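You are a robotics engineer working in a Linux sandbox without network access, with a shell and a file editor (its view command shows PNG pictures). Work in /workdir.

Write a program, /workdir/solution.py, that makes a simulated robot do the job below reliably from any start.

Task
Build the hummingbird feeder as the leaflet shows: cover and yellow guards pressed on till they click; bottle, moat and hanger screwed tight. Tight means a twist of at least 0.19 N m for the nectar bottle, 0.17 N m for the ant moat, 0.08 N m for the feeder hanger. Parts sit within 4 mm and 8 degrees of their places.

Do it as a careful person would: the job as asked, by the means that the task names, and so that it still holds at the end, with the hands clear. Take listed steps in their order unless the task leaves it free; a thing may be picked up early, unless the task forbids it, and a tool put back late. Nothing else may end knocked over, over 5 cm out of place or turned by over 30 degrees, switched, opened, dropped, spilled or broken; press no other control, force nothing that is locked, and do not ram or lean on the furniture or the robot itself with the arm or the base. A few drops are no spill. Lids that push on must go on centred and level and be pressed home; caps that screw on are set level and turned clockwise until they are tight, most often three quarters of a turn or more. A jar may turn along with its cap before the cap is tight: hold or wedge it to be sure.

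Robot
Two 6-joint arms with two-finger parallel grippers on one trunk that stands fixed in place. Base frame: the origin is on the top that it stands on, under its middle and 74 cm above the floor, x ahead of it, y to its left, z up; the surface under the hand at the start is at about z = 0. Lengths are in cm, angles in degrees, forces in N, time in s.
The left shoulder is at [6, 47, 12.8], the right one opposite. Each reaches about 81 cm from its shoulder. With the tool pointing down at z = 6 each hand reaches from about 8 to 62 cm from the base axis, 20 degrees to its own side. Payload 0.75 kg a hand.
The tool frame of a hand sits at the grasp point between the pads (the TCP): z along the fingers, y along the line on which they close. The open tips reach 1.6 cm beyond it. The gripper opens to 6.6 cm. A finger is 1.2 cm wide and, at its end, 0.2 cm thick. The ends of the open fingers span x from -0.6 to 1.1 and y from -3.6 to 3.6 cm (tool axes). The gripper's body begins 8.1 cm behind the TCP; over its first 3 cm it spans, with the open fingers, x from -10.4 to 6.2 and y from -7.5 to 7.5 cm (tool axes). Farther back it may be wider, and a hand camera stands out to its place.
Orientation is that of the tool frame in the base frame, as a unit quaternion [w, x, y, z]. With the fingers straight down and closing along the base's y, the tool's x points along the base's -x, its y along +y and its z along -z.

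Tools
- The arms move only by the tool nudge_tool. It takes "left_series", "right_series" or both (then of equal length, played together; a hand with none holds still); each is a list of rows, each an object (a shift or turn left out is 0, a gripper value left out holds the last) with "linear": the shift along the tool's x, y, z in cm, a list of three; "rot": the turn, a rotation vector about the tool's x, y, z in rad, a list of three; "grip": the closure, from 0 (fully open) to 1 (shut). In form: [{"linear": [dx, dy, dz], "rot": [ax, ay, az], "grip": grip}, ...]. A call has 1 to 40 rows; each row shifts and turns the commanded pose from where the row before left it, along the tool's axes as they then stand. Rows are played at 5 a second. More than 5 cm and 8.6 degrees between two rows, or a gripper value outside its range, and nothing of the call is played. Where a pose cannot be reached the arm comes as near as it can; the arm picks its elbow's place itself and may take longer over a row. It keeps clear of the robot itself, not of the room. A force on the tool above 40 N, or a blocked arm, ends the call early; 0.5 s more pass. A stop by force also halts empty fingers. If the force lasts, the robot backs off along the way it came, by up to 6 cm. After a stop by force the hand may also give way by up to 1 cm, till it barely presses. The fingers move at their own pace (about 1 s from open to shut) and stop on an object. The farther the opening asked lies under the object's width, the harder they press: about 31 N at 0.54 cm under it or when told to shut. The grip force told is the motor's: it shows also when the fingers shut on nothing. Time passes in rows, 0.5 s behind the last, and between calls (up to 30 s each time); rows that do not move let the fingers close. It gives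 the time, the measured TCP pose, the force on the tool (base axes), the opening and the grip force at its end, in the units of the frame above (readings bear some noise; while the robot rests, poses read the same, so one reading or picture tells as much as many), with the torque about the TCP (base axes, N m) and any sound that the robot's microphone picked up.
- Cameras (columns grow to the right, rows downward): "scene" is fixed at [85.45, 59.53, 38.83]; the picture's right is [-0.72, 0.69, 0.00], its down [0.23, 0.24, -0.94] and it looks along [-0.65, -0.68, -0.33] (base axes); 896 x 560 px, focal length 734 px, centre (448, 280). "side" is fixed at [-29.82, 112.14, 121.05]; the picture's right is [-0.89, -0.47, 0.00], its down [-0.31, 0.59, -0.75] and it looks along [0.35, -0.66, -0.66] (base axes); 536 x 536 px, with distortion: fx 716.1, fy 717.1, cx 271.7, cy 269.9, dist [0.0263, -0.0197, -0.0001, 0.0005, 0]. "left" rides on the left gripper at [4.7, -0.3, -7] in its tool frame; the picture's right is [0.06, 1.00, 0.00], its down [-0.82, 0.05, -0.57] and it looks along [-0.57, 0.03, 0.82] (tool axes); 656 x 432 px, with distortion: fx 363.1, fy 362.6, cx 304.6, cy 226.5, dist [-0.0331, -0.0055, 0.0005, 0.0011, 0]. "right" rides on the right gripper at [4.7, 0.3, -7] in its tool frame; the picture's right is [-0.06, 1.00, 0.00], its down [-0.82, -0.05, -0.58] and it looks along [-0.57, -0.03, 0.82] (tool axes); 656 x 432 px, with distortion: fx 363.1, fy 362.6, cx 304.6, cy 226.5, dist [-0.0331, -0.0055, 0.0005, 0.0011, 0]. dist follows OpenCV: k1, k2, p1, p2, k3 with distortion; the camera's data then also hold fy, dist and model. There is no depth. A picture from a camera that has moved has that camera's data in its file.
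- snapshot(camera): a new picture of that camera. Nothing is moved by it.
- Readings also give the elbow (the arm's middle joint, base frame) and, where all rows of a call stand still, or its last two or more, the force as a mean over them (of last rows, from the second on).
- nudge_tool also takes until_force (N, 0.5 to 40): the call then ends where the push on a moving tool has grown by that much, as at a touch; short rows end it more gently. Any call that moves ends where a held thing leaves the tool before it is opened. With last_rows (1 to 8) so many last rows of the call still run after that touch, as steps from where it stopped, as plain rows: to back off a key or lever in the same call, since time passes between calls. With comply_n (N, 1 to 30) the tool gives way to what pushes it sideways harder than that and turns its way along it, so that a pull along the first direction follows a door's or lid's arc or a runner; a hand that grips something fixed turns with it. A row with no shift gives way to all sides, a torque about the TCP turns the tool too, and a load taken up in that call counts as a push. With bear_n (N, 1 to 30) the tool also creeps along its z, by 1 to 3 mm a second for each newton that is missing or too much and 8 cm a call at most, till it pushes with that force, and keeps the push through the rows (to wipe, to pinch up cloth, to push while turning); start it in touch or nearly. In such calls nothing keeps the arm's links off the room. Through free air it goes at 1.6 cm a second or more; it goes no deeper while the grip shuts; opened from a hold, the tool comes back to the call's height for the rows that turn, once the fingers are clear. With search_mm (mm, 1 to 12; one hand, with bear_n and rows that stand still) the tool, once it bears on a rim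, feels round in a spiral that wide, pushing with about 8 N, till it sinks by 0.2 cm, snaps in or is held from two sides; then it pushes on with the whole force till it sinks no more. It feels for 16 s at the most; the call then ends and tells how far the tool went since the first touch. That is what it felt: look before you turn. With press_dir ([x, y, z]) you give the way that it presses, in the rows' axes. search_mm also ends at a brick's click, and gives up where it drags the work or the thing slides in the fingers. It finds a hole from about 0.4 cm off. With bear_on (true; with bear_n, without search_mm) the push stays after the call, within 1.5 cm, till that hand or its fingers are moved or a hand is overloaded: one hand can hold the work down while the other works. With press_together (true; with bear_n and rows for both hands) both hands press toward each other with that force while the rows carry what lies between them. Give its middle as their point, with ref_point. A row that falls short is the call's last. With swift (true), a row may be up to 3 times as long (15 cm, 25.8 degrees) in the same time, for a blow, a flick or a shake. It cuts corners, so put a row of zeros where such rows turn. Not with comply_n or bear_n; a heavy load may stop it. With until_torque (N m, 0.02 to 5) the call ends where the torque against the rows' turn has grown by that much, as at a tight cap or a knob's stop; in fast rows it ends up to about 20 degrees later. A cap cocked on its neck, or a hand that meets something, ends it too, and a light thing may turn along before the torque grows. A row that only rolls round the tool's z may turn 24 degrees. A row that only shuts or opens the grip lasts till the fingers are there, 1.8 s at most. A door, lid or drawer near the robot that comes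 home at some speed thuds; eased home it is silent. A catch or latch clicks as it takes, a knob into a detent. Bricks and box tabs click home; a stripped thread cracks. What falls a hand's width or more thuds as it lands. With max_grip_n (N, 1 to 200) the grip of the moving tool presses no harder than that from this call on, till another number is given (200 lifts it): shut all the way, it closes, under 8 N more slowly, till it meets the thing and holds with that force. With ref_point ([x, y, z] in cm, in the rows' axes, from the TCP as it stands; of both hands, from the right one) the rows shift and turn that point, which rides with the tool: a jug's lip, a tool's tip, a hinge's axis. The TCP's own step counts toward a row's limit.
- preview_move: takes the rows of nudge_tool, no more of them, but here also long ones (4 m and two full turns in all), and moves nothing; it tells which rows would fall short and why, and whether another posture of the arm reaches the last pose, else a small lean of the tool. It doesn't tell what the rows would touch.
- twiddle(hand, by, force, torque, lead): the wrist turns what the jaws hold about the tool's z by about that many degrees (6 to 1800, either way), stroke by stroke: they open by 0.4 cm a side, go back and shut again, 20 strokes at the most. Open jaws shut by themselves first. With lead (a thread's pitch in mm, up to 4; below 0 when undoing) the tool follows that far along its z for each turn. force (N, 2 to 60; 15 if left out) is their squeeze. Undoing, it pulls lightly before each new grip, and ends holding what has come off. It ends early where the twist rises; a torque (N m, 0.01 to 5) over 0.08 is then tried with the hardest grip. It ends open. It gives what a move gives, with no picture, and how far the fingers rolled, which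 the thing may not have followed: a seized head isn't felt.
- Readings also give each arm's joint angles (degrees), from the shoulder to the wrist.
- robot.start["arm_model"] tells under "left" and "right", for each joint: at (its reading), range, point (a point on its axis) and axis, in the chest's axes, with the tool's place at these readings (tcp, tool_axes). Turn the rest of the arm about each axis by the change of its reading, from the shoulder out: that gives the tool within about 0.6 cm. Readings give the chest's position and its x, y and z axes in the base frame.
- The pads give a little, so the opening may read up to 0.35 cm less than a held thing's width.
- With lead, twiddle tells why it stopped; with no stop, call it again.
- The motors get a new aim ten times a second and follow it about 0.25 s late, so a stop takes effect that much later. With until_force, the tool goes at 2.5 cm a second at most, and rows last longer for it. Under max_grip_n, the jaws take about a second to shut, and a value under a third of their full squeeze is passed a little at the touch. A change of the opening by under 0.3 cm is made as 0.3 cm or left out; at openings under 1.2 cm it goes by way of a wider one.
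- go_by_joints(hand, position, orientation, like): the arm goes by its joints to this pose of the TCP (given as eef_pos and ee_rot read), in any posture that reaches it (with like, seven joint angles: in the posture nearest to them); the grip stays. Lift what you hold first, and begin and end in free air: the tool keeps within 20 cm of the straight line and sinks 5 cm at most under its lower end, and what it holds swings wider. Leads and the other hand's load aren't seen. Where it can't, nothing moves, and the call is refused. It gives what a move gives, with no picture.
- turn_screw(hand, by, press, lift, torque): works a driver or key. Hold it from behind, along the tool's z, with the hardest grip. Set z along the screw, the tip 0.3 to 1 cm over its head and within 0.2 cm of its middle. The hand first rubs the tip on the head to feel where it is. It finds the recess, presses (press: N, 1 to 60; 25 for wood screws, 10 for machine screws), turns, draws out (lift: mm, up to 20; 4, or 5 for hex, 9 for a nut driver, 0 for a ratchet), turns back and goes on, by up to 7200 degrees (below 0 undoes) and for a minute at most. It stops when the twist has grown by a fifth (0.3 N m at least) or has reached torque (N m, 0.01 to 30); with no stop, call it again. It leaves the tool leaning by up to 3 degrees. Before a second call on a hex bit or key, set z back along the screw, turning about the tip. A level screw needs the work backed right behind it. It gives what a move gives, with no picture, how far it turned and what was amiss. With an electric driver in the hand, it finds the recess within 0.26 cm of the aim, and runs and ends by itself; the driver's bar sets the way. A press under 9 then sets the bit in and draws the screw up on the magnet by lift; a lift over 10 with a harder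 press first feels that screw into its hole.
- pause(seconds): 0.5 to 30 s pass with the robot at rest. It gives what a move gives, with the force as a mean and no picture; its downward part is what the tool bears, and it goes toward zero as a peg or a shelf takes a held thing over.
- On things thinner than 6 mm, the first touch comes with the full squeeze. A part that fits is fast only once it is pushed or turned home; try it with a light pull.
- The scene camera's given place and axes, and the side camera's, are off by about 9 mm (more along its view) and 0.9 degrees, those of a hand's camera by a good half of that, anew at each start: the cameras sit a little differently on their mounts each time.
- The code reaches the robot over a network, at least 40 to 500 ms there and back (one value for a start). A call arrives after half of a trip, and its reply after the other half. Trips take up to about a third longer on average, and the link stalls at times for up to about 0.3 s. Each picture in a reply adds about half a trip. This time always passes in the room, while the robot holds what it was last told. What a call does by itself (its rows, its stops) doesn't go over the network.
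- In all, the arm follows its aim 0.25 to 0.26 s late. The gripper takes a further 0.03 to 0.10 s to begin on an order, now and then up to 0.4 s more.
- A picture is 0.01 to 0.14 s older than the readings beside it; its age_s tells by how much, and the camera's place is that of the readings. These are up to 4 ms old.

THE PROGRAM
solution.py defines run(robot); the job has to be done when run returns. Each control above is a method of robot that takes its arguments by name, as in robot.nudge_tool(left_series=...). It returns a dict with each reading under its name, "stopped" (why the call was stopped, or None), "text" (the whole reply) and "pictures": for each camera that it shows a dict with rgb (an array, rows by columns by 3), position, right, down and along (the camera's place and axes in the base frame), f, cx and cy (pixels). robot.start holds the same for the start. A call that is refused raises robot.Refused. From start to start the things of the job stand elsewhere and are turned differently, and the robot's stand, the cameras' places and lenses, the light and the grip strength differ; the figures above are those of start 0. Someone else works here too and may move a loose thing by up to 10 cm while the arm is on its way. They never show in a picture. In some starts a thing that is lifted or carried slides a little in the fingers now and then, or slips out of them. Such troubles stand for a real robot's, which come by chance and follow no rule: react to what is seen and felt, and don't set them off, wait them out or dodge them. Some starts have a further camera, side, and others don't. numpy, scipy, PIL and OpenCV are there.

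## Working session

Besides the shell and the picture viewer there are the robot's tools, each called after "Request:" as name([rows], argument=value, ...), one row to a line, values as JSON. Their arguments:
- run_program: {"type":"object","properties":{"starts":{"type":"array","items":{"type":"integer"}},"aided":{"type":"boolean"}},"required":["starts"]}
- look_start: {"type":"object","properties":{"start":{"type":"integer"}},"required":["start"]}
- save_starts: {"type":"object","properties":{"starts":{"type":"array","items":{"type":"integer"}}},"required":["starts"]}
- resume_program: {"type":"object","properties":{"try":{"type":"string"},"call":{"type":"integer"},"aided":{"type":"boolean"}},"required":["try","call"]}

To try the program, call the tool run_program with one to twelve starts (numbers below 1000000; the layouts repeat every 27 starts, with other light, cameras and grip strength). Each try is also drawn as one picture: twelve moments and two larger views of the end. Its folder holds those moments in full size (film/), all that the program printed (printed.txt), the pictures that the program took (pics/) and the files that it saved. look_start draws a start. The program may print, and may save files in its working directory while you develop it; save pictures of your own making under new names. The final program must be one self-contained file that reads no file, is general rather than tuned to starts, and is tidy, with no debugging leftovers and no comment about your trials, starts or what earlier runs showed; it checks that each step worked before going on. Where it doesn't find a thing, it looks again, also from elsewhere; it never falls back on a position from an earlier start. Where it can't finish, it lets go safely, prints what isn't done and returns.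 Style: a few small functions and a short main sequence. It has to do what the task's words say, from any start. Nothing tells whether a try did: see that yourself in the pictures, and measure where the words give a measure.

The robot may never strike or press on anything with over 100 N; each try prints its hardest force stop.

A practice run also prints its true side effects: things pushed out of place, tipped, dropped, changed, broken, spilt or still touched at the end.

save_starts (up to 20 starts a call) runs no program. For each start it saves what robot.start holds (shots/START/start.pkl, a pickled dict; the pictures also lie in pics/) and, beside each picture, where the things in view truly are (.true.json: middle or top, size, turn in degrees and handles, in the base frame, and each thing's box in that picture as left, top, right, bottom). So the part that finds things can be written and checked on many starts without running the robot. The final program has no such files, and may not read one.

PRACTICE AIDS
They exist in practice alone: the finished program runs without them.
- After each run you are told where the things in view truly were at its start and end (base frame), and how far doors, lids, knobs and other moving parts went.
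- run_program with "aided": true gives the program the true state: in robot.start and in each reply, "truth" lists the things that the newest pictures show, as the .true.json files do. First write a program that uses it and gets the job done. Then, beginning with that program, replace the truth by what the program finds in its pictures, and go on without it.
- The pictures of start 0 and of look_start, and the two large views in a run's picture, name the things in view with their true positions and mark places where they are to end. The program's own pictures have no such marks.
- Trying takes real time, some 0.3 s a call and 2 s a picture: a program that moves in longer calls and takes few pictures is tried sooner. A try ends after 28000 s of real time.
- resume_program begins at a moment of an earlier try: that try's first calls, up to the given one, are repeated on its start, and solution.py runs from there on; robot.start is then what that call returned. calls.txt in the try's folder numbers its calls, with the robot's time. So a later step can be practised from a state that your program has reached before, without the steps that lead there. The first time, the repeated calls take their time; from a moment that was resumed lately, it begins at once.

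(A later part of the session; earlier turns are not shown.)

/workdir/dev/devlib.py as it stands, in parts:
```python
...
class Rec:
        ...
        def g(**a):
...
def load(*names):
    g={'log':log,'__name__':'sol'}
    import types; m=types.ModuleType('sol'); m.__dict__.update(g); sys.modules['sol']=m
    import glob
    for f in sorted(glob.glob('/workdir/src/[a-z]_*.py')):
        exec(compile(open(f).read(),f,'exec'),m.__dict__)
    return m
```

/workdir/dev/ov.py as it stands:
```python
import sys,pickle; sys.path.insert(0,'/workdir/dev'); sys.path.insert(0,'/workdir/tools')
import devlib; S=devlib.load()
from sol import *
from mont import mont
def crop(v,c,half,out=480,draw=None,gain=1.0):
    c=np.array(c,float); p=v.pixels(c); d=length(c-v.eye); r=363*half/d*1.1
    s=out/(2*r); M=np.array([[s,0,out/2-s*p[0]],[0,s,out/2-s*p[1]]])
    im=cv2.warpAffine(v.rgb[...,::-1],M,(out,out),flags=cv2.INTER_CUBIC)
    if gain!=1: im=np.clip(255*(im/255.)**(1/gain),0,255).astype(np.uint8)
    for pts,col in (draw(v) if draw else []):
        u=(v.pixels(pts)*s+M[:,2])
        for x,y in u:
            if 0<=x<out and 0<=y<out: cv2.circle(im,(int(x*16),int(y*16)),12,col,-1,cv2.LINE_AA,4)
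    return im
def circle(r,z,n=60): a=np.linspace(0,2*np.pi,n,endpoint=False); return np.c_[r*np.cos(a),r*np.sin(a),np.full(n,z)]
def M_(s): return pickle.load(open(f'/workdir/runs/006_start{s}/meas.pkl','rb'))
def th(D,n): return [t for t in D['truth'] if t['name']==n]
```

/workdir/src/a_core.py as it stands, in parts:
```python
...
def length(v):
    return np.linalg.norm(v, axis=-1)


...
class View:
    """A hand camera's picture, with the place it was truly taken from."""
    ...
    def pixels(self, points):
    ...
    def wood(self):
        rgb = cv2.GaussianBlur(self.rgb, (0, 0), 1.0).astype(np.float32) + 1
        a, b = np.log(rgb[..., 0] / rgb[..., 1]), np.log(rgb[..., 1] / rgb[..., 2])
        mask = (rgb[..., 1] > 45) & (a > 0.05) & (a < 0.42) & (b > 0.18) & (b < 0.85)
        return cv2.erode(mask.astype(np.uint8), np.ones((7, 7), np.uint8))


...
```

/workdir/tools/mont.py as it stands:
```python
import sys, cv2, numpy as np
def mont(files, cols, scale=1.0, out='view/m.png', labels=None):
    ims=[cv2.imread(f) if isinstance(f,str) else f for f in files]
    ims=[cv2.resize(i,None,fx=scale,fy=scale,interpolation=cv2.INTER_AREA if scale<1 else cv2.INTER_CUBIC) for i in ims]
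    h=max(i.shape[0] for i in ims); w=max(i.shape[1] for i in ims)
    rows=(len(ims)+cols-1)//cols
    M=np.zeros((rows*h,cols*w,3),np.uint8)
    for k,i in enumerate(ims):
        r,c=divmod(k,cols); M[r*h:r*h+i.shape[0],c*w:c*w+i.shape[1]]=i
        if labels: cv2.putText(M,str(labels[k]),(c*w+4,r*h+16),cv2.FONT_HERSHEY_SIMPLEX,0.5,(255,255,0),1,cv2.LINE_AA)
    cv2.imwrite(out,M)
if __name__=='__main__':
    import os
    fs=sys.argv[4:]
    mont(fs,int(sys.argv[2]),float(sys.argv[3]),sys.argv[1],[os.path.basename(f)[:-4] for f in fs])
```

View /workdir/start0/pics/000_scene.png

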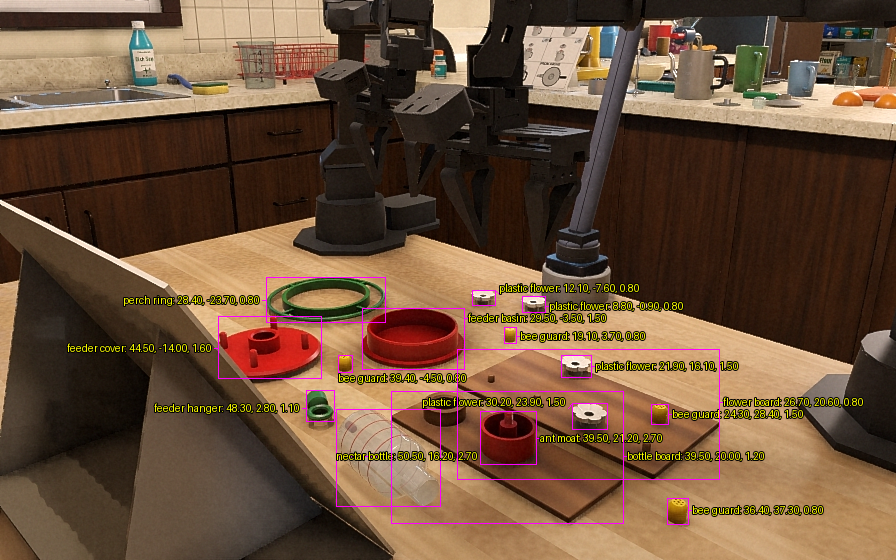

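```bash
cd /workdir; python3 -c "
import json
d=json.load(open('shots/0/pics/000_side.true.json'))
for t in (d if isinstance(d,list) else d.get('things',d)): print(json.dumps(t)[:420])
"; ls view; cat dev/prof.py; python3 -c "
import pickle
s=pickle.load(open('/workdir/shots/0/start.pkl','rb')); print(s['arm_model']['left']['range'])"; nproc; python3 -c "import numba" ; which gcc cc
```

```text
{"name": "feeder basin", "centre": [29.5, -3.5, 1.5], "size": [13.0, 13.0, 3.0], "yaw": -90.0, "tilt": 0, "foot_top_z": [0.0, 3.0], "box": [264, 265, 305, 307]}
{"name": "perch ring", "centre": [28.4, -23.7, 0.8], "size": [17.2, 17.2, 1.5], "yaw": -83.0, "tilt": 0, "foot_top_z": [0.0, 1.5], "handles": [[33.2, -27.4, 1.0]], "box": [285, 222, 350, 264]}
{"name": "plastic flower", "centre": [8.8, -0.9, 0.8], "size": [3.4, 2.9, 1.5], "yaw": -61.0, "tilt": 0, "foot_top_z": [0.0, 1.5], "box": [344, 315, 359, 327]}
{"name": "plastic flower", "centre": [30.2, 23.9, 1.5], "size": [3.4, 2.9, 1.5], "yaw": -89.0, "tilt": 0, "foot_top_z": [0.7, 2.2], "box": [210, 349, 226, 363]}
{"name": "plastic flower", "centre": [21.9, 16.1, 1.5], "size": [3.4, 2.9, 1.5], "yaw": 48.0, "tilt": 0, "foot_top_z": [0.7, 2.2], "box": [266, 340, 276, 352]}
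{"name": "plastic flower", "centre": [12.1, -7.6, 0.8], "size": [3.4, 2.9, 1.5], "yaw": 31.0, "tilt": 0, "foot_top_z": [0.0, 1.5], "box": [344, 293, 357, 305]}
{"name": "feeder cover", "centre": [44.5, -14.0, 1.6], "size": [13.6, 13.6, 3.2], "yaw": -90.0, "tilt": 0, "foot_top_z": [0.0, 3.2], "handles": [[44.5, -14.0, 2.2]], "box": [229, 225, 273, 261]}
{"name": "bee guard", "centre": [36.4, 37.3, 0.8], "size": [1.6, 1.6, 1.6], "yaw": 127.0, "tilt": 0, "foot_top_z": [0.0, 1.6], "box": [156, 386, 164, 396]}
{"name": "bee guard", "centre": [24.3, 28.4, 1.5], "size": [1.6, 1.6, 1.6], "yaw": -4.0, "tilt": 0, "foot_top_z": [0.7, 2.3], "box": [227, 377, 235, 386]}
{"name": "bee guard", "centre": [19.1, 3.7, 0.8], "size": [1.6, 1.6, 1.6], "yaw": 107.0, "tilt": 0, "foot_top_z": [0.0, 1.6], "box": [300, 315, 306, 324]}
{"name": "bee guard", "centre": [39.4, -4.5, 0.8], "size": [1.6, 1.6, 1.6], "yaw": -81.0, "tilt": 0, "foot_top_z": [0.0, 1.6]}
{"name": "nectar bottle", "centre": [50.5, 16.2, 2.7], "size": [5.4, 5.4, 13.4], "yaw": -98.0, "tilt": 90, "foot_top_z": [0.0, 5.4], "box": [138, 283, 182, 322]}
{"name": "ant moat", "centre": [39.5, 21.2, 2.7], "size": [5.2, 5.2, 4.0], "yaw": -90.0, "tilt": 0, "foot_top_z": [0.7, 4.7], "box": [177, 321, 201, 345]}
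{"name": "feeder hanger", "centre": [48.3, 2.8, 1.1], "size": [2.8, 2.2, 4.4], "yaw": 153.0, "tilt": 90, "foot_top_z": [0.0, 2.2], "box": [193, 269, 208, 282]}
{"name": "bottle board", "centre": [39.5, 20.0, 1.2], "size": [23.0, 8.0, 2.3], "yaw": -90.0, "tilt": 0, "foot_top_z": [0.0, 2.3], "box": [150, 298, 223, 376]}
{"name": "flower board", "centre": [26.7, 20.6, 0.8], "size": [25.0, 13.0, 1.5], "yaw": -89.0, "tilt": 0, "foot_top_z": [0.0, 1.5], "box": [184, 321, 290, 407]}
m.png
m2.png
scenes0.png
scenes1.png
side0.png
from ov import *
from scipy.optimize import minimize
def grads(v):
    if not hasattr(v,'g'):
        l=np.log(cv2.GaussianBlur(v.rgb,(0,0),0.7).astype(np.float32)+20)
        v.g=(cv2.Sobel(l,-1,1,0)/8,cv2.Sobel(l,-1,0,1)/8)
    return v.g
def score(vs,c,rs,zs,n=90):
    a=np.linspace(0,2*np.pi,n,endpoint=False); rr,zz=np.meshgrid(rs,zs); tot=0
    P=np.stack([c[0]+rr[...,None]*np.cos(a),c[1]+rr[...,None]*np.sin(a),c[2]+zz[...,None]+0*a],-1).reshape(-1,n,3)
    for v in vs:
        u=v.pixels(P).astype(np.float32); t=np.roll(u,1,1)-np.roll(u,-1,1); t=t/(length(t)[...,None]+1e-9)
        gx,gy=[cv2.remap(g,u,None,cv2.INTER_LINEAR) for g in grads(v)]
        nn=length(gx*t[...,1:]-gy*t[...,:1]); tt=length(gx*t[...,:1]+gy*t[...,1:])
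        tot=tot+np.sqrt(np.maximum(nn-tt,0)).mean(1)
    return tot.reshape(rr.shape)/len(vs)
def centre(vs,c,r,z):
    best=max(((score(vs,(c[0]+dx,c[1]+dy,c[2]),r+np.arange(-.1,.11,.05),[z]).max(),dx,dy) for dx in np.arange(-.6,.61,.08) for dy in np.arange(-.6,.61,.08)))
    rs=r+np.arange(-.1,.11,.05); r=rs[score(vs,(c[0]+best[1],c[1]+best[2],c[2]),rs,[z]).argmax()]
    x0=np.array([c[0]+best[1],c[1]+best[2],r,z])
    x=minimize(lambda x:-score(vs,(x[0],x[1],c[2]),[x[2]],[x[3]],200)[0,0],x0,method='Nelder-Mead',options=dict(initial_simplex=np.vstack([x0,x0+0.04*np.eye(4)]))).x
    return x
def peaks(vs,c,rr,zr,k=10):
    rs=np.arange(*rr,0.025); zs=np.arange(*zr,0.04); s=score(vs,c,rs,zs).astype(np.float32)
    pk=(s==cv2.dilate(s,np.ones((7,5)))); o=np.argsort(-s[pk])[:k]; i,j=np.nonzero(pk)
    return ' '.join(f'({rs[j[m]]:.2f},{zs[i[m]]:.2f}:{s[i[m],j[m]]:.2f})' for m in o)
def axial(v,c,rr,zr,ppc):
    d=np.array(c)-v.eye; h=unit(np.array([-d[1],d[0],0])); r=np.arange(-rr,rr,1/ppc); z=np.arange(zr[1],zr[0],-1/ppc)
    im=v.sample(np.ascontiguousarray(v.rgb[...,::-1]),np.array(c)+r[None,:,None]*h+z[:,None,None]*Z)
    im=(255*(im/255.)**.7).astype(np.uint8)
    for k in np.arange(np.ceil(zr[0]+.01),zr[1]):
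        y=int((zr[1]-k)*ppc); im[y,::4]=(255,255,0); cv2.putText(im,f'{k:.0f}',(2,y),0,.4,(255,255,255))
    for k in np.arange(-np.floor(rr),rr): im[::4,int((k+rr)*ppc)]=(255,255,0)
    return im
if __name__=='__main__':
  for s in (14,6):
    D=M_(s); C={}
    for n,tn,r,z,rr,zr in [('basin','feeder basin',5.7,3,(4.8,6.8),(-.2,3.3)),('cover','feeder cover',6.8,1,(1,7),(-.2,3.4)),('ring','perch ring',5.85,1.5,(5.5,8.8),(-.2,1.8)),('moat','ant moat',2.6,2.8,(.2,2.8),(-.2,4.3))]:
        t=th(D,tn)[0]; c=[*t['centre'][:2],t['foot_top_z'][0]]; vs=D['shots'][n]
        if n=='cover': r,z=2.0,3.0
        x=centre(vs,c,r,z); print(s,n,'centre err',x[:2]-c[:2],x[2:]); c[:2]=x[:2]; C[n]=c
        print('    ',peaks(vs,c,rr,zr))
    pickle.dump(C,open(f'C{s}.pkl','wb'))
[[-175.0, 175.0], [-104.0, 70.0], [0.0, 0.0], [2.0, 178.0], [-175.0, 175.0], [-105.0, 126.0], [-175.0, 175.0]]
2Traceback (most recent call last):
  File "<string>", line 1, in <module>
    import numba
ModuleNotFoundError: No module named 'numba'
which: no gcc in (/usr/local/sbin:/usr/local/bin:/usr/sbin:/usr/bin:/sbin:/bin)
which: no cc in (/usr/local/sbin:/usr/local/bin:/usr/sbin:/usr/bin:/sbin:/bin)
```

```bash
cd /workdir/dev; cat > /tmp/a.py <<'E'
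from ov import *
D=M_(14)
mont([np.ascontiguousarray(v.rgb[...,::-1]) for v in D['views']],5,0.55,'/workdir/view/m.png',list(range(22)))
ims=[]
for n,tn,h in (('basin','feeder basin',7),('cover','feeder cover',7),('ring','perch ring',9),('moat','ant moat',3.5),('hanger','feeder hanger',3),('bottle','nectar bottle',8)):
    t=th(D,tn)[0]
    for v in D['shots'][n][::2][:2]: ims.append(crop(v,t['centre'],h,400))
mont(ims,4,1,'/workdir/view/m2.png')
E
rm -f ../view/m.png ../view/m2.png; PYTHONPATH=/workdir/dev python3 /tmp/a.py
```

```text
Traceback (most recent call last):
  File "/tmp/a.py", line 1, in <module>
    from ov import *
  File "/workdir/dev/ov.py", line 2, in <module>
    import devlib; S=devlib.load()
                     ~~~~~~~~~~~^^
  File "/workdir/dev/devlib.py", line 32, in load
    exec(compile(open(f).read(),f,'exec'),m.__dict__)
    ~~~~^^^^^^^^^^^^^^^^^^^^^^^^^^^^^^^^^^^^^^^^^^^^^
  File "/workdir/src/a_core.py", line 1, in <module>
    import cv2
ModuleNotFoundError: No module named 'cv2'
```

View /workdir/view/m.png

```text
The path /workdir/view/m.png does not exist. Please provide a valid path.
```

View /workdir/view/m2.png

```text
The path /workdir/view/m2.png does not exist. Please provide a valid path.
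```

```bash
cd /workdir/dev; echo "PP=$PYTHONPATH"; PYTHONPATH=$PYTHONPATH:/workdir/dev python3 /tmp/a.py; ls ../view
```

```text
m.png
m2.png
scenes0.png
scenes1.png
side0.png
```

View /workdir/view/m.png

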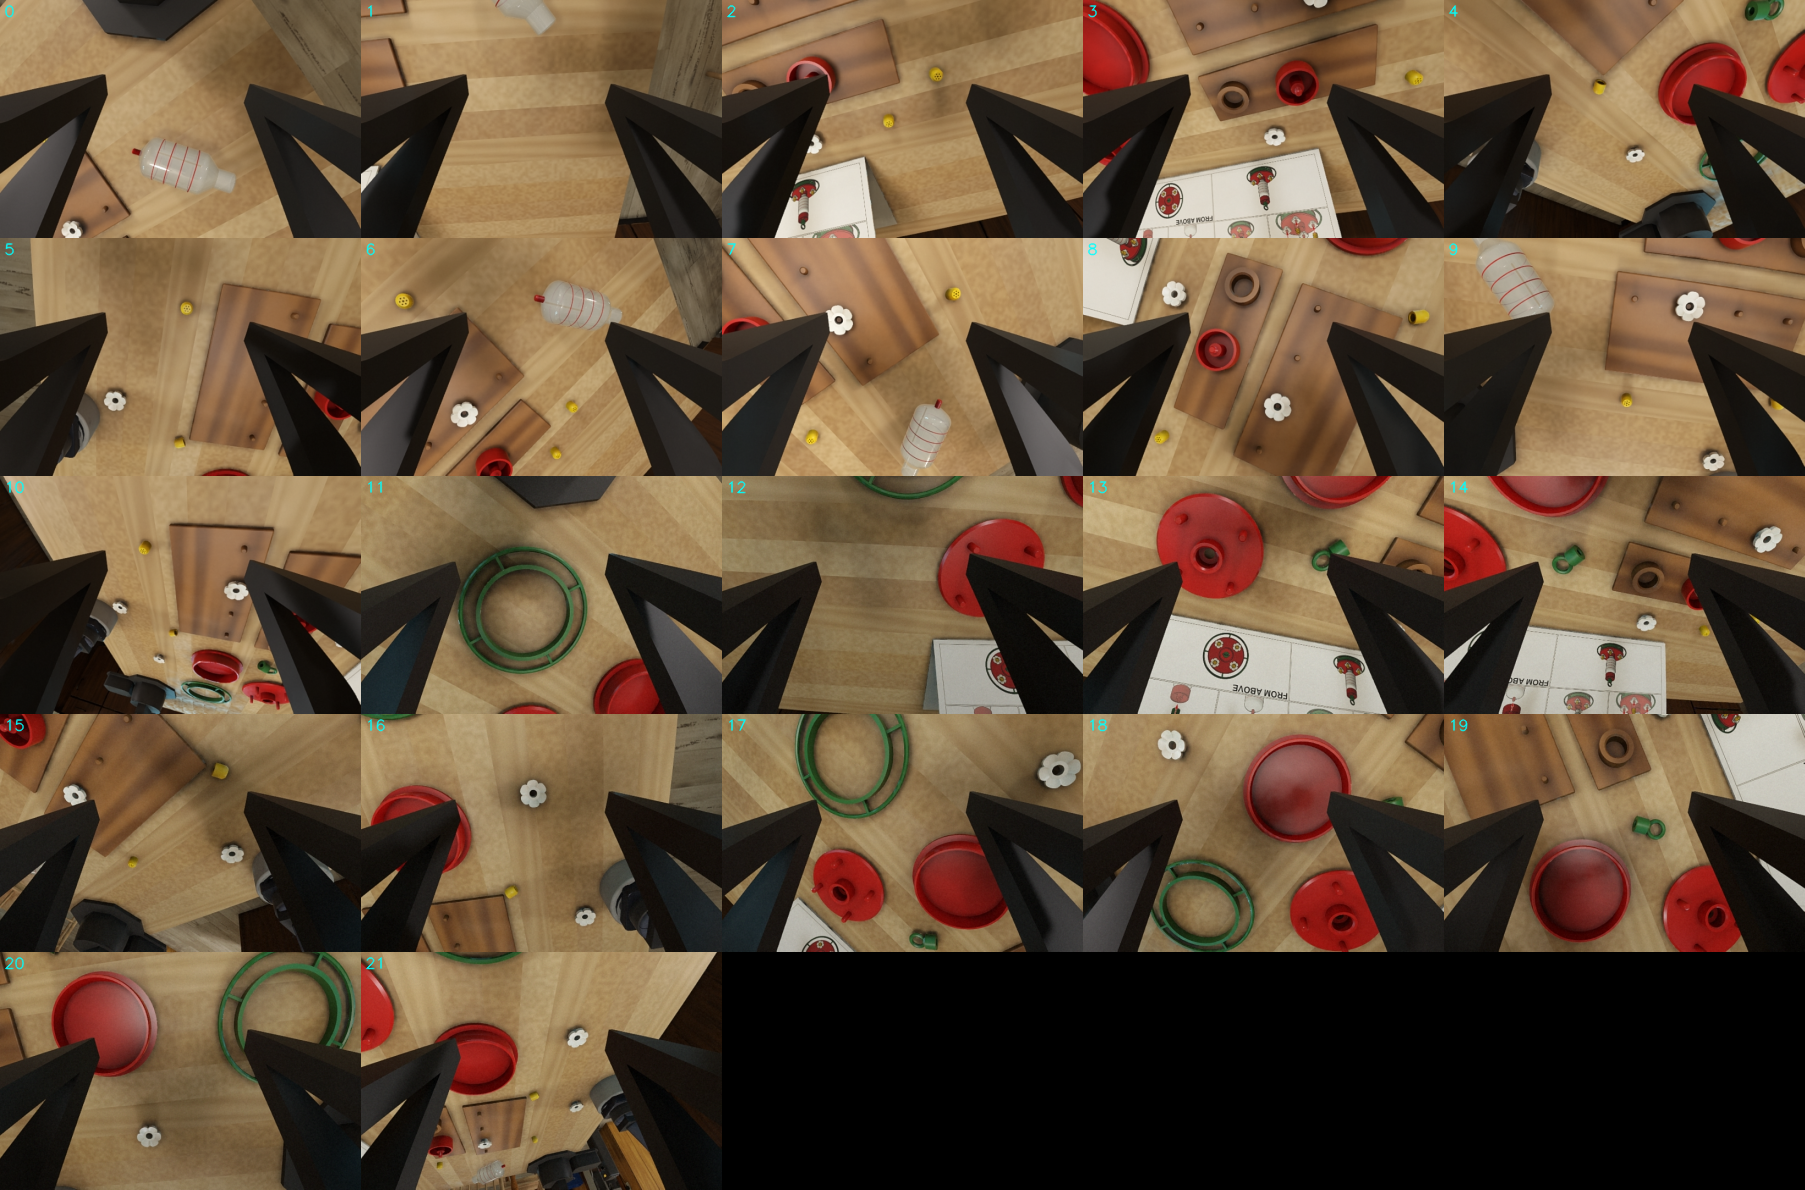

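View /workdir/view/m2.png

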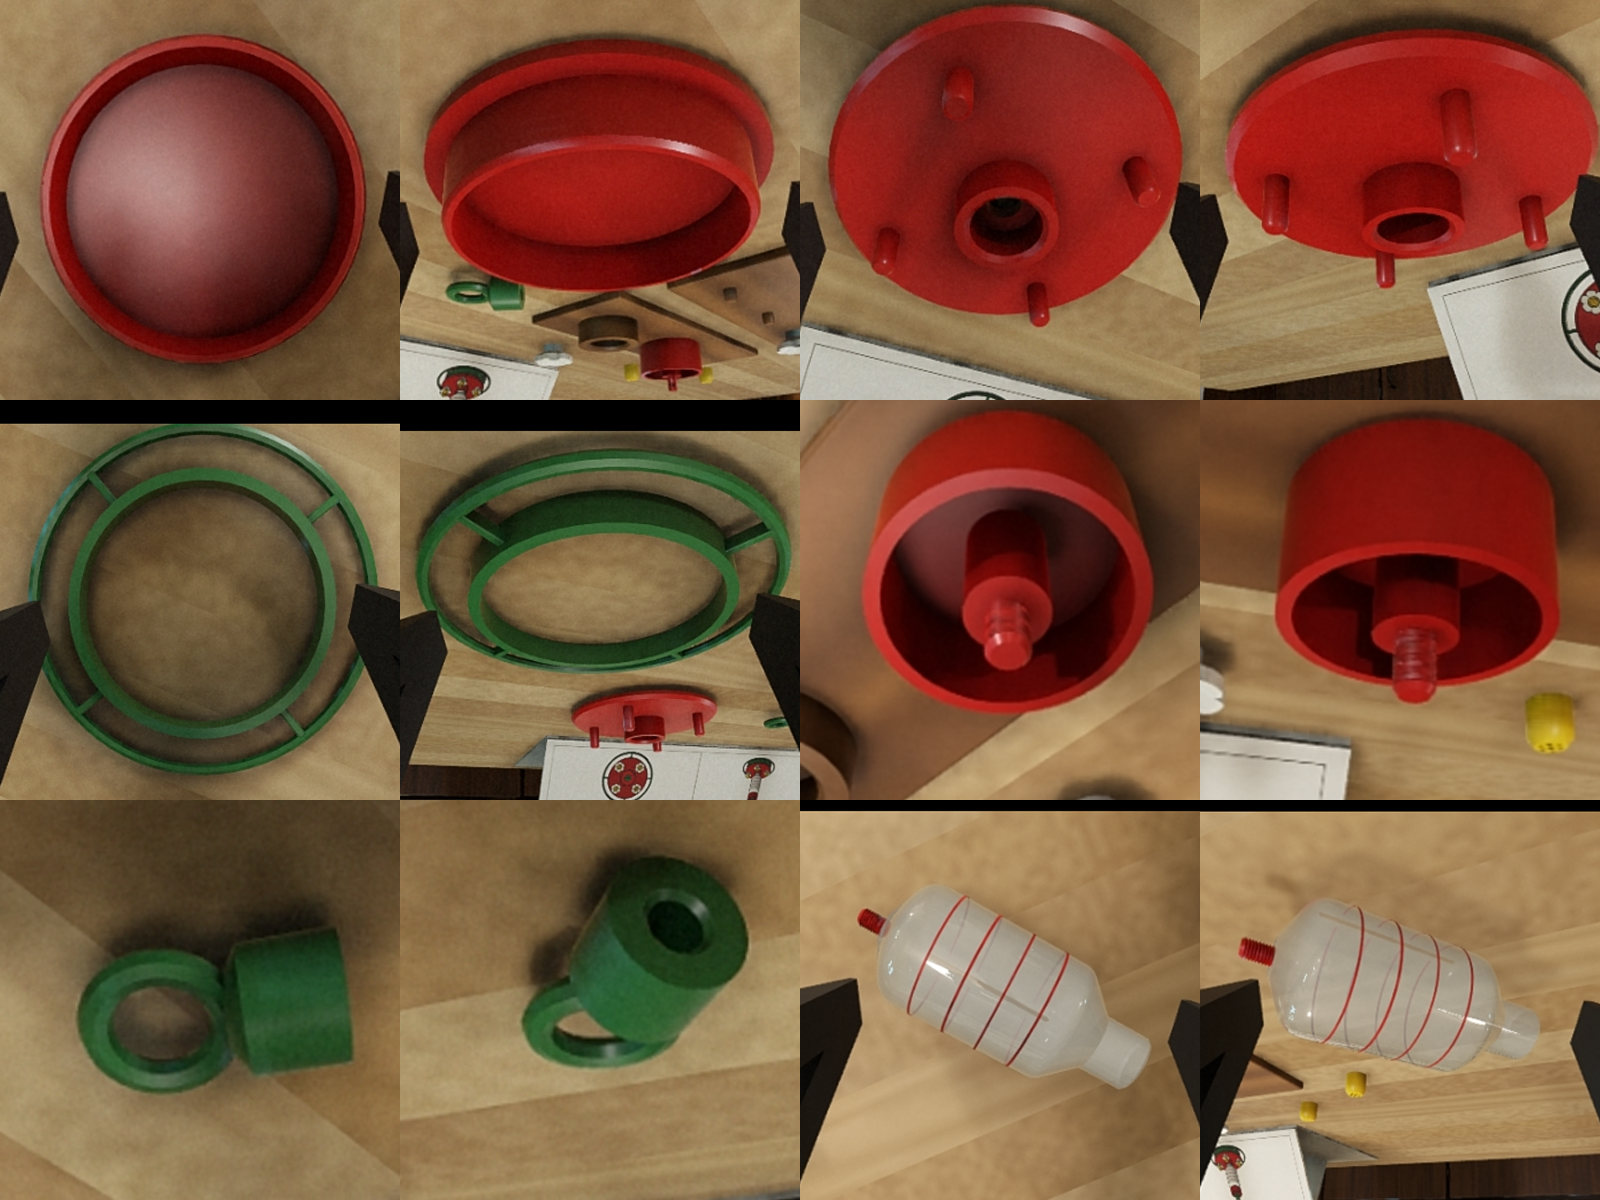

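```bash
cd /workdir/dev; cat > lay.py <<'E'
import json,glob,numpy as np
def layout(s):
    out=[]
    for f in glob.glob(f'/workdir/shots/{s}/pics/*.true.json'):
        d=json.load(open(f)); d=d if isinstance(d,list) else d.get('things',d)
        for t in d:
            if not any(o['name']==t['name'] and o['centre']==t['centre'] for o in out): out.append(t)
    return out
if __name__=='__main__':
  for s in range(27):
    L=layout(s); g=lambda n:[t for t in L if t['name']==n]
    b=np.array(g('feeder basin')[0]['centre'][:2]); 
    near=min((np.hypot(*(np.array(t['centre'][:2])-b))-t['size'][0]/2,t['name']) for t in L if t['name'] in('plastic flower','bee guard','feeder hanger'))
    bo=g('nectar bottle')[0]; h=g('feeder hanger'); m=g('ant moat')[0]
    print(s,len(L),'basin',b,'dR %.0f dL %.0f'%(np.hypot(*(b-(6,-47))),np.hypot(*(b-(6,47)))),'near %.1f'%near[0],'bottle',bo['centre'],bo['yaw'],bo['tilt'],'hanger',h[0]['centre'][:2] if h else None,h[0]['yaw'] if h else '','moat',m['centre'][:2])
E
python3 lay.py
cat > /tmp/a.py <<'E'
from ov import *
ims=[]
for s,n,tn in ((14,'flower','plastic flower'),(14,'guard','bee guard'),(6,'guard','bee guard'),(6,'guard2','bee guard')):
    D=M_(s); vs=D['shots'][n]
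    c=min((t['centre'] for t in th(D,tn)),key=lambda c:length(vs[0].pixels(np.array(c))-(304,170)))
    for v in vs[:5]: ims.append(crop(v,c,2.4,260))
    while len(ims)%5: ims.append(np.zeros((260,260,3),np.uint8))
mont(ims,5,1,'/workdir/view/m.png')
E
rm -f ../view/m.png; cp /tmp/a.py a.py; python3 a.py
```

```text
0 16 basin [29.5 -3.5] dR 49 dL 56 near 9.2 bottle [50.5, 16.2, 2.7] -98.0 90 hanger [48.3, 2.8] 153.0 moat [39.5, 21.2]
1 16 basin [ 27.2 -13.3] dR 40 dL 64 near 9.1 bottle [20.9, 33.3, 2.7] 42.0 90 hanger [47.6, 21.6] 160.0 moat [41.5, 11.7]
2 16 basin [29.5 -3.5] dR 49 dL 56 near 11.6 bottle [49.3, 3.1, 2.7] 81.0 90 hanger [14.1, -7.9] -54.0 moat [40.0, 19.1]
3 16 basin [22.  -2.9] dR 47 dL 52 near 14.3 bottle [38.2, 2.2, 2.7] -101.0 90 hanger [36.1, 38.0] 2.0 moat [36.7, 21.9]
4 16 basin [29.5 -3.5] dR 49 dL 56 near 11.3 bottle [41.0, 11.5, 7.4] -90.0 0 hanger [48.6, 14.3] 43.0 moat [41.0, 20.2]
5 16 basin [ 27.5 -13.6] dR 40 dL 64 near 9.7 bottle [50.6, 2.9, 2.7] 1.0 90 hanger [40.8, 27.5] 59.0 moat [41.4, 9.4]
6 16 basin [27.3 -2.4] dR 49 dL 54 near 11.5 bottle [45.0, 9.0, 7.4] -153.0 0 hanger [23.0, 41.0] -31.0 moat [42.2, 19.7]
7 16 basin [28.4 -3.1] dR 49 dL 55 near 11.5 bottle [40.6, -0.9, 2.7] -115.0 90 hanger [42.7, 29.2] 22.0 moat [40.9, 19.7]
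8 16 basin [ 27.5 -10. ] dR 43 dL 61 near 12.0 bottle [38.1, 29.0, 2.7] 128.0 90 hanger [41.2, -5.6] -33.0 moat [41.0, 15.2]
9 16 basin [27.4 -1.1] dR 51 dL 53 near 10.9 bottle [40.9, 38.9, 2.7] -50.0 90 hanger [27.9, 40.5] -29.0 moat [41.5, 17.9]
10 16 basin [27.3 -4.1] dR 48 dL 55 near 8.8 bottle [48.5, 9.9, 2.7] -10.0 90 hanger [37.9, 33.0] 143.0 moat [41.0, 20.2]
11 16 basin [27.5 -6.2] dR 46 dL 57 near 9.0 bottle [50.5, 6.2, 4.6] -101.0 59 hanger [43.0, 31.7] -15.0 moat [41.0, 15.2]
12 16 basin [28.5 -6.1] dR 47 dL 58 near 9.8 bottle [10.1, 9.7, 2.7] -7.0 90 hanger [49.6, 21.2] -48.0 moat [40.5, 19.0]
13 16 basin [28.3 -4.7] dR 48 dL 56 near 9.6 bottle [12.8, -3.9, 2.7] 112.0 90 hanger [50.2, 25.0] 176.0 moat [41.0, 20.2]
14 16 basin [ 29.5 -13.5] dR 41 dL 65 near 10.7 bottle [30.8, 35.2, 2.7] -142.0 90 hanger [40.9, -9.5] 54.0 moat [40.2, 10.5]
15 16 basin [28.4 -4.8] dR 48 dL 56 near 13.8 bottle [39.4, 12.4, 7.4] -92.0 0 hanger [17.9, 40.8] 175.0 moat [39.6, 21.1]
16 16 basin [28.9 -3.9] dR 49 dL 56 near 10.0 bottle [52.2, 4.9, 2.7] -42.0 90 hanger [45.0, 36.6] -145.0 moat [41.0, 20.2]
17 16 basin [ 22.2 -10.4] dR 40 dL 60 near 9.4 bottle [45.4, 5.3, 2.7] -12.0 90 hanger [34.3, -8.1] 124.0 moat [35.2, 16.0]
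18 16 basin [18.6 -8. ] dR 41 dL 56 near 12.8 bottle [38.5, 7.9, 2.7] 89.0 90 hanger [39.8, -5.9] -24.0 moat [31.0, 15.2]
19 16 basin [28.6  3. ] dR 55 dL 49 near 11.8 bottle [45.1, 8.3, 3.0] -10.0 84 hanger [29.7, 44.3] 130.0 moat [40.8, 24.5]
20 16 basin [28.9 -4.9] dR 48 dL 57 near 12.3 bottle [40.9, 13.1, 7.4] -87.0 0 hanger [39.7, 3.6] 155.0 moat [40.5, 21.8]
21 16 basin [19.5 -8.5] dR 41 dL 57 near 16.6 bottle [31.1, 32.8, 2.7] -136.0 90 hanger [38.5, 4.6] -141.0 moat [29.0, 13.1]
22 16 basin [ 27.8 -13.9] dR 40 dL 65 near 12.3 bottle [44.4, -7.0, 2.7] 155.0 90 hanger [9.1, -1.3] -104.0 moat [43.2, 10.3]
23 16 basin [28.2 -4.6] dR 48 dL 56 near 11.6 bottle [51.5, 7.3, 2.7] -34.0 90 hanger [21.1, 42.0] 9.0 moat [41.0, 20.2]
24 16 basin [ 27.6 -15. ] dR 39 dL 66 near 11.3 bottle [40.3, 18.7, 3.4] 39.0 90 hanger [53.0, 24.1] -63.0 moat [41.0, 10.2]
25 16 basin [29.5 -8.5] dR 45 dL 60 near 9.7 bottle [52.3, 8.9, 2.7] 39.0 90 hanger [48.4, -3.9] -151.0 moat [41.5, 16.7]
26 16 basin [ 26.6 -14. ] dR 39 dL 64 near 11.4 bottle [38.0, 23.1, 2.7] 123.0 89 hanger [53.6, 20.6] 171.0 moat [40.5, 9.8]
```

View /workdir/view/m.png

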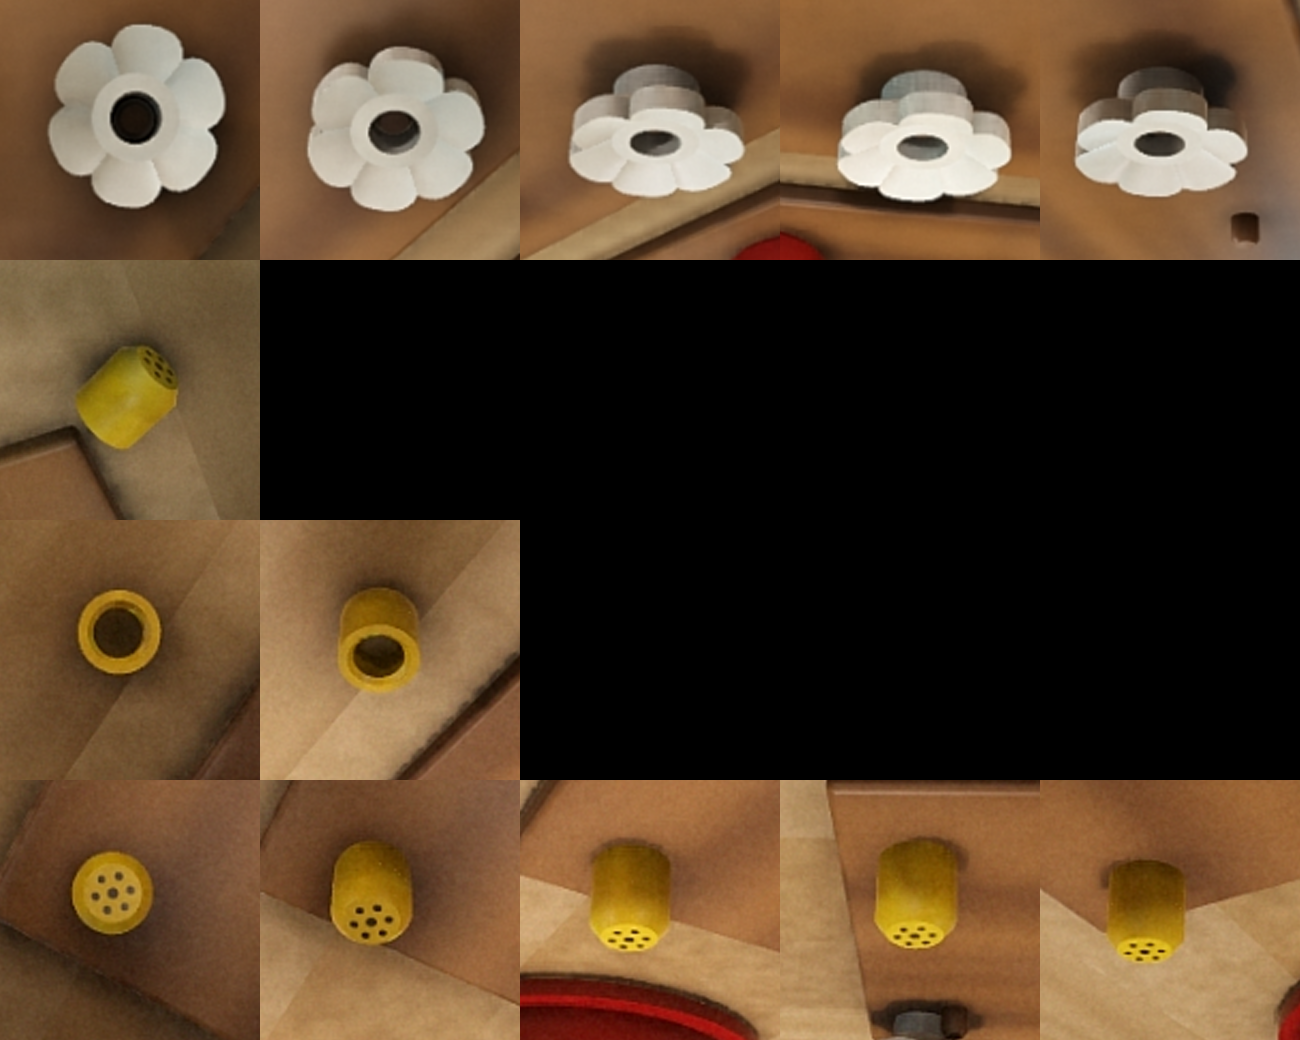

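```bash
cd /workdir/dev; cat > a.py <<'E'
from ov import *
def feats(rgb,cast):
    r,g,b=np.moveaxis(cv2.GaussianBlur(rgb.astype(np.float32),(0,0),0.6)*cast,-1,0)
    return [(r-2*g+b)/(r+g+b+20)/0.6,((g-b)/(g+b+20)-0.2)/0.65,((g-r)/(g+r+20)+0.12)/0.55,(np.minimum(b,g)/(np.maximum(r,g)+15)-0.45)/0.45]
rows=[]
for f,idx in (('006_start14/meas.pkl',(7,18)),('006_start6/meas.pkl',(2,3,14))):
    D=pickle.load(open('/workdir/runs/'+f,'rb'))
    for i in idx:
        v=D['views'][i]; px=np.vstack([w.rgb[w.wood()>0][::20] for w in D['views'] if w.arm is v.arm]).astype(float)
        med=np.median(px/px[:,1:2],0); cast=(np.array([1.27,1,0.62])/med).astype(np.float32); print(med,np.median(px,0))
        rows+=[np.ascontiguousarray(v.rgb[...,::-1])]+[cv2.applyColorMap(np.clip(x*200+25,0,255).astype(np.uint8),cv2.COLORMAP_TURBO) for x in feats(v.rgb,cast)]
mont(rows,5,0.56,'/workdir/view/m.png')
for s in range(29):
    st=pickle.load(open(f'/workdir/shots/{s}/start.pkl','rb')); o=[]
    for c in ('left','right'):
        class V: rgb=st['pictures'][c]['rgb']
        m=View.wood(V); px=V.rgb[m>0].astype(float); o.append('%.2f %s %3d'%(m.mean(),np.median(px/px[:,1:2],0)[[0,2]],np.median(px[:,1])))
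    print(s,*o,sep=' | ')
E
rm -f ../view/m.png; python3 a.py
```

```text
[1.24 1.   0.68] [164. 130.  88.]
[1.22 1.   0.68] [146. 120.  81.]
[1.28 1.   0.66] [185. 145.  96.]
[1.28 1.   0.66] [185. 145.  96.]
[1.21 1.   0.68] [165. 136.  92.]
0 | 0.44 [1.27 0.69] 118 | 0.34 [1.23 0.7 ] 150
1 | 0.39 [1.31 0.66] 136 | 0.31 [1.27 0.68] 143
2 | 0.53 [1.23 0.67] 130 | 0.35 [1.3  0.62] 117
3 | 0.49 [1.24 0.66] 147 | 0.36 [1.21 0.68] 155
4 | 0.42 [1.28 0.65] 162 | 0.35 [1.29 0.62] 140
5 | 0.52 [1.22 0.67] 184 | 0.34 [1.25 0.65] 141
6 | 0.53 [1.3  0.65] 133 | 0.40 [1.23 0.66] 134
7 | 0.44 [1.24 0.63] 126 | 0.34 [1.25 0.62] 125
8 | 0.48 [1.27 0.64] 136 | 0.37 [1.26 0.65] 150
9 | 0.52 [1.18 0.69] 167 | 0.41 [1.22 0.68] 165
10 | 0.41 [1.28 0.61] 140 | 0.34 [1.28 0.6 ] 141
11 | 0.43 [1.28 0.63] 122 | 0.33 [1.31 0.62] 143
12 | 0.55 [1.25 0.63] 150 | 0.36 [1.24 0.63] 135
13 | 0.52 [1.18 0.7 ] 169 | 0.44 [1.17 0.71] 174
14 | 0.55 [1.25 0.67] 129 | 0.35 [1.24 0.67] 126
15 | 0.49 [1.22 0.68] 173 | 0.35 [1.27 0.65] 144
16 | 0.42 [1.24 0.68] 129 | 0.34 [1.23 0.69] 143
17 | 0.48 [1.28 0.65] 166 | 0.37 [1.24 0.66] 138
18 | 0.41 [1.24 0.71] 151 | 0.33 [1.2  0.72] 181
19 | 0.57 [1.15 0.7 ] 182 | 0.39 [1.2  0.66] 161
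20 | 0.46 [1.22 0.71] 162 | 0.32 [1.28 0.68] 125
21 | 0.41 [1.23 0.61] 120 | 0.28 [1.35 0.58] 125
22 | 0.48 [1.19 0.72] 152 | 0.44 [1.16 0.73] 190
23 | 0.44 [1.23 0.63] 145 | 0.41 [1.21 0.65] 149
24 | 0.46 [1.22 0.67] 127 | 0.42 [1.19 0.69] 150
25 | 0.44 [1.25 0.65] 139 | 0.30 [1.28 0.64] 128
26 | 0.47 [1.28 0.66] 159 | 0.36 [1.24 0.68] 127
27 | 0.51 [1.23 0.69] 190 | 0.39 [1.21 0.69] 183
28 | 0.43 [1.21 0.71] 156 | 0.31 [1.25 0.69] 145
```

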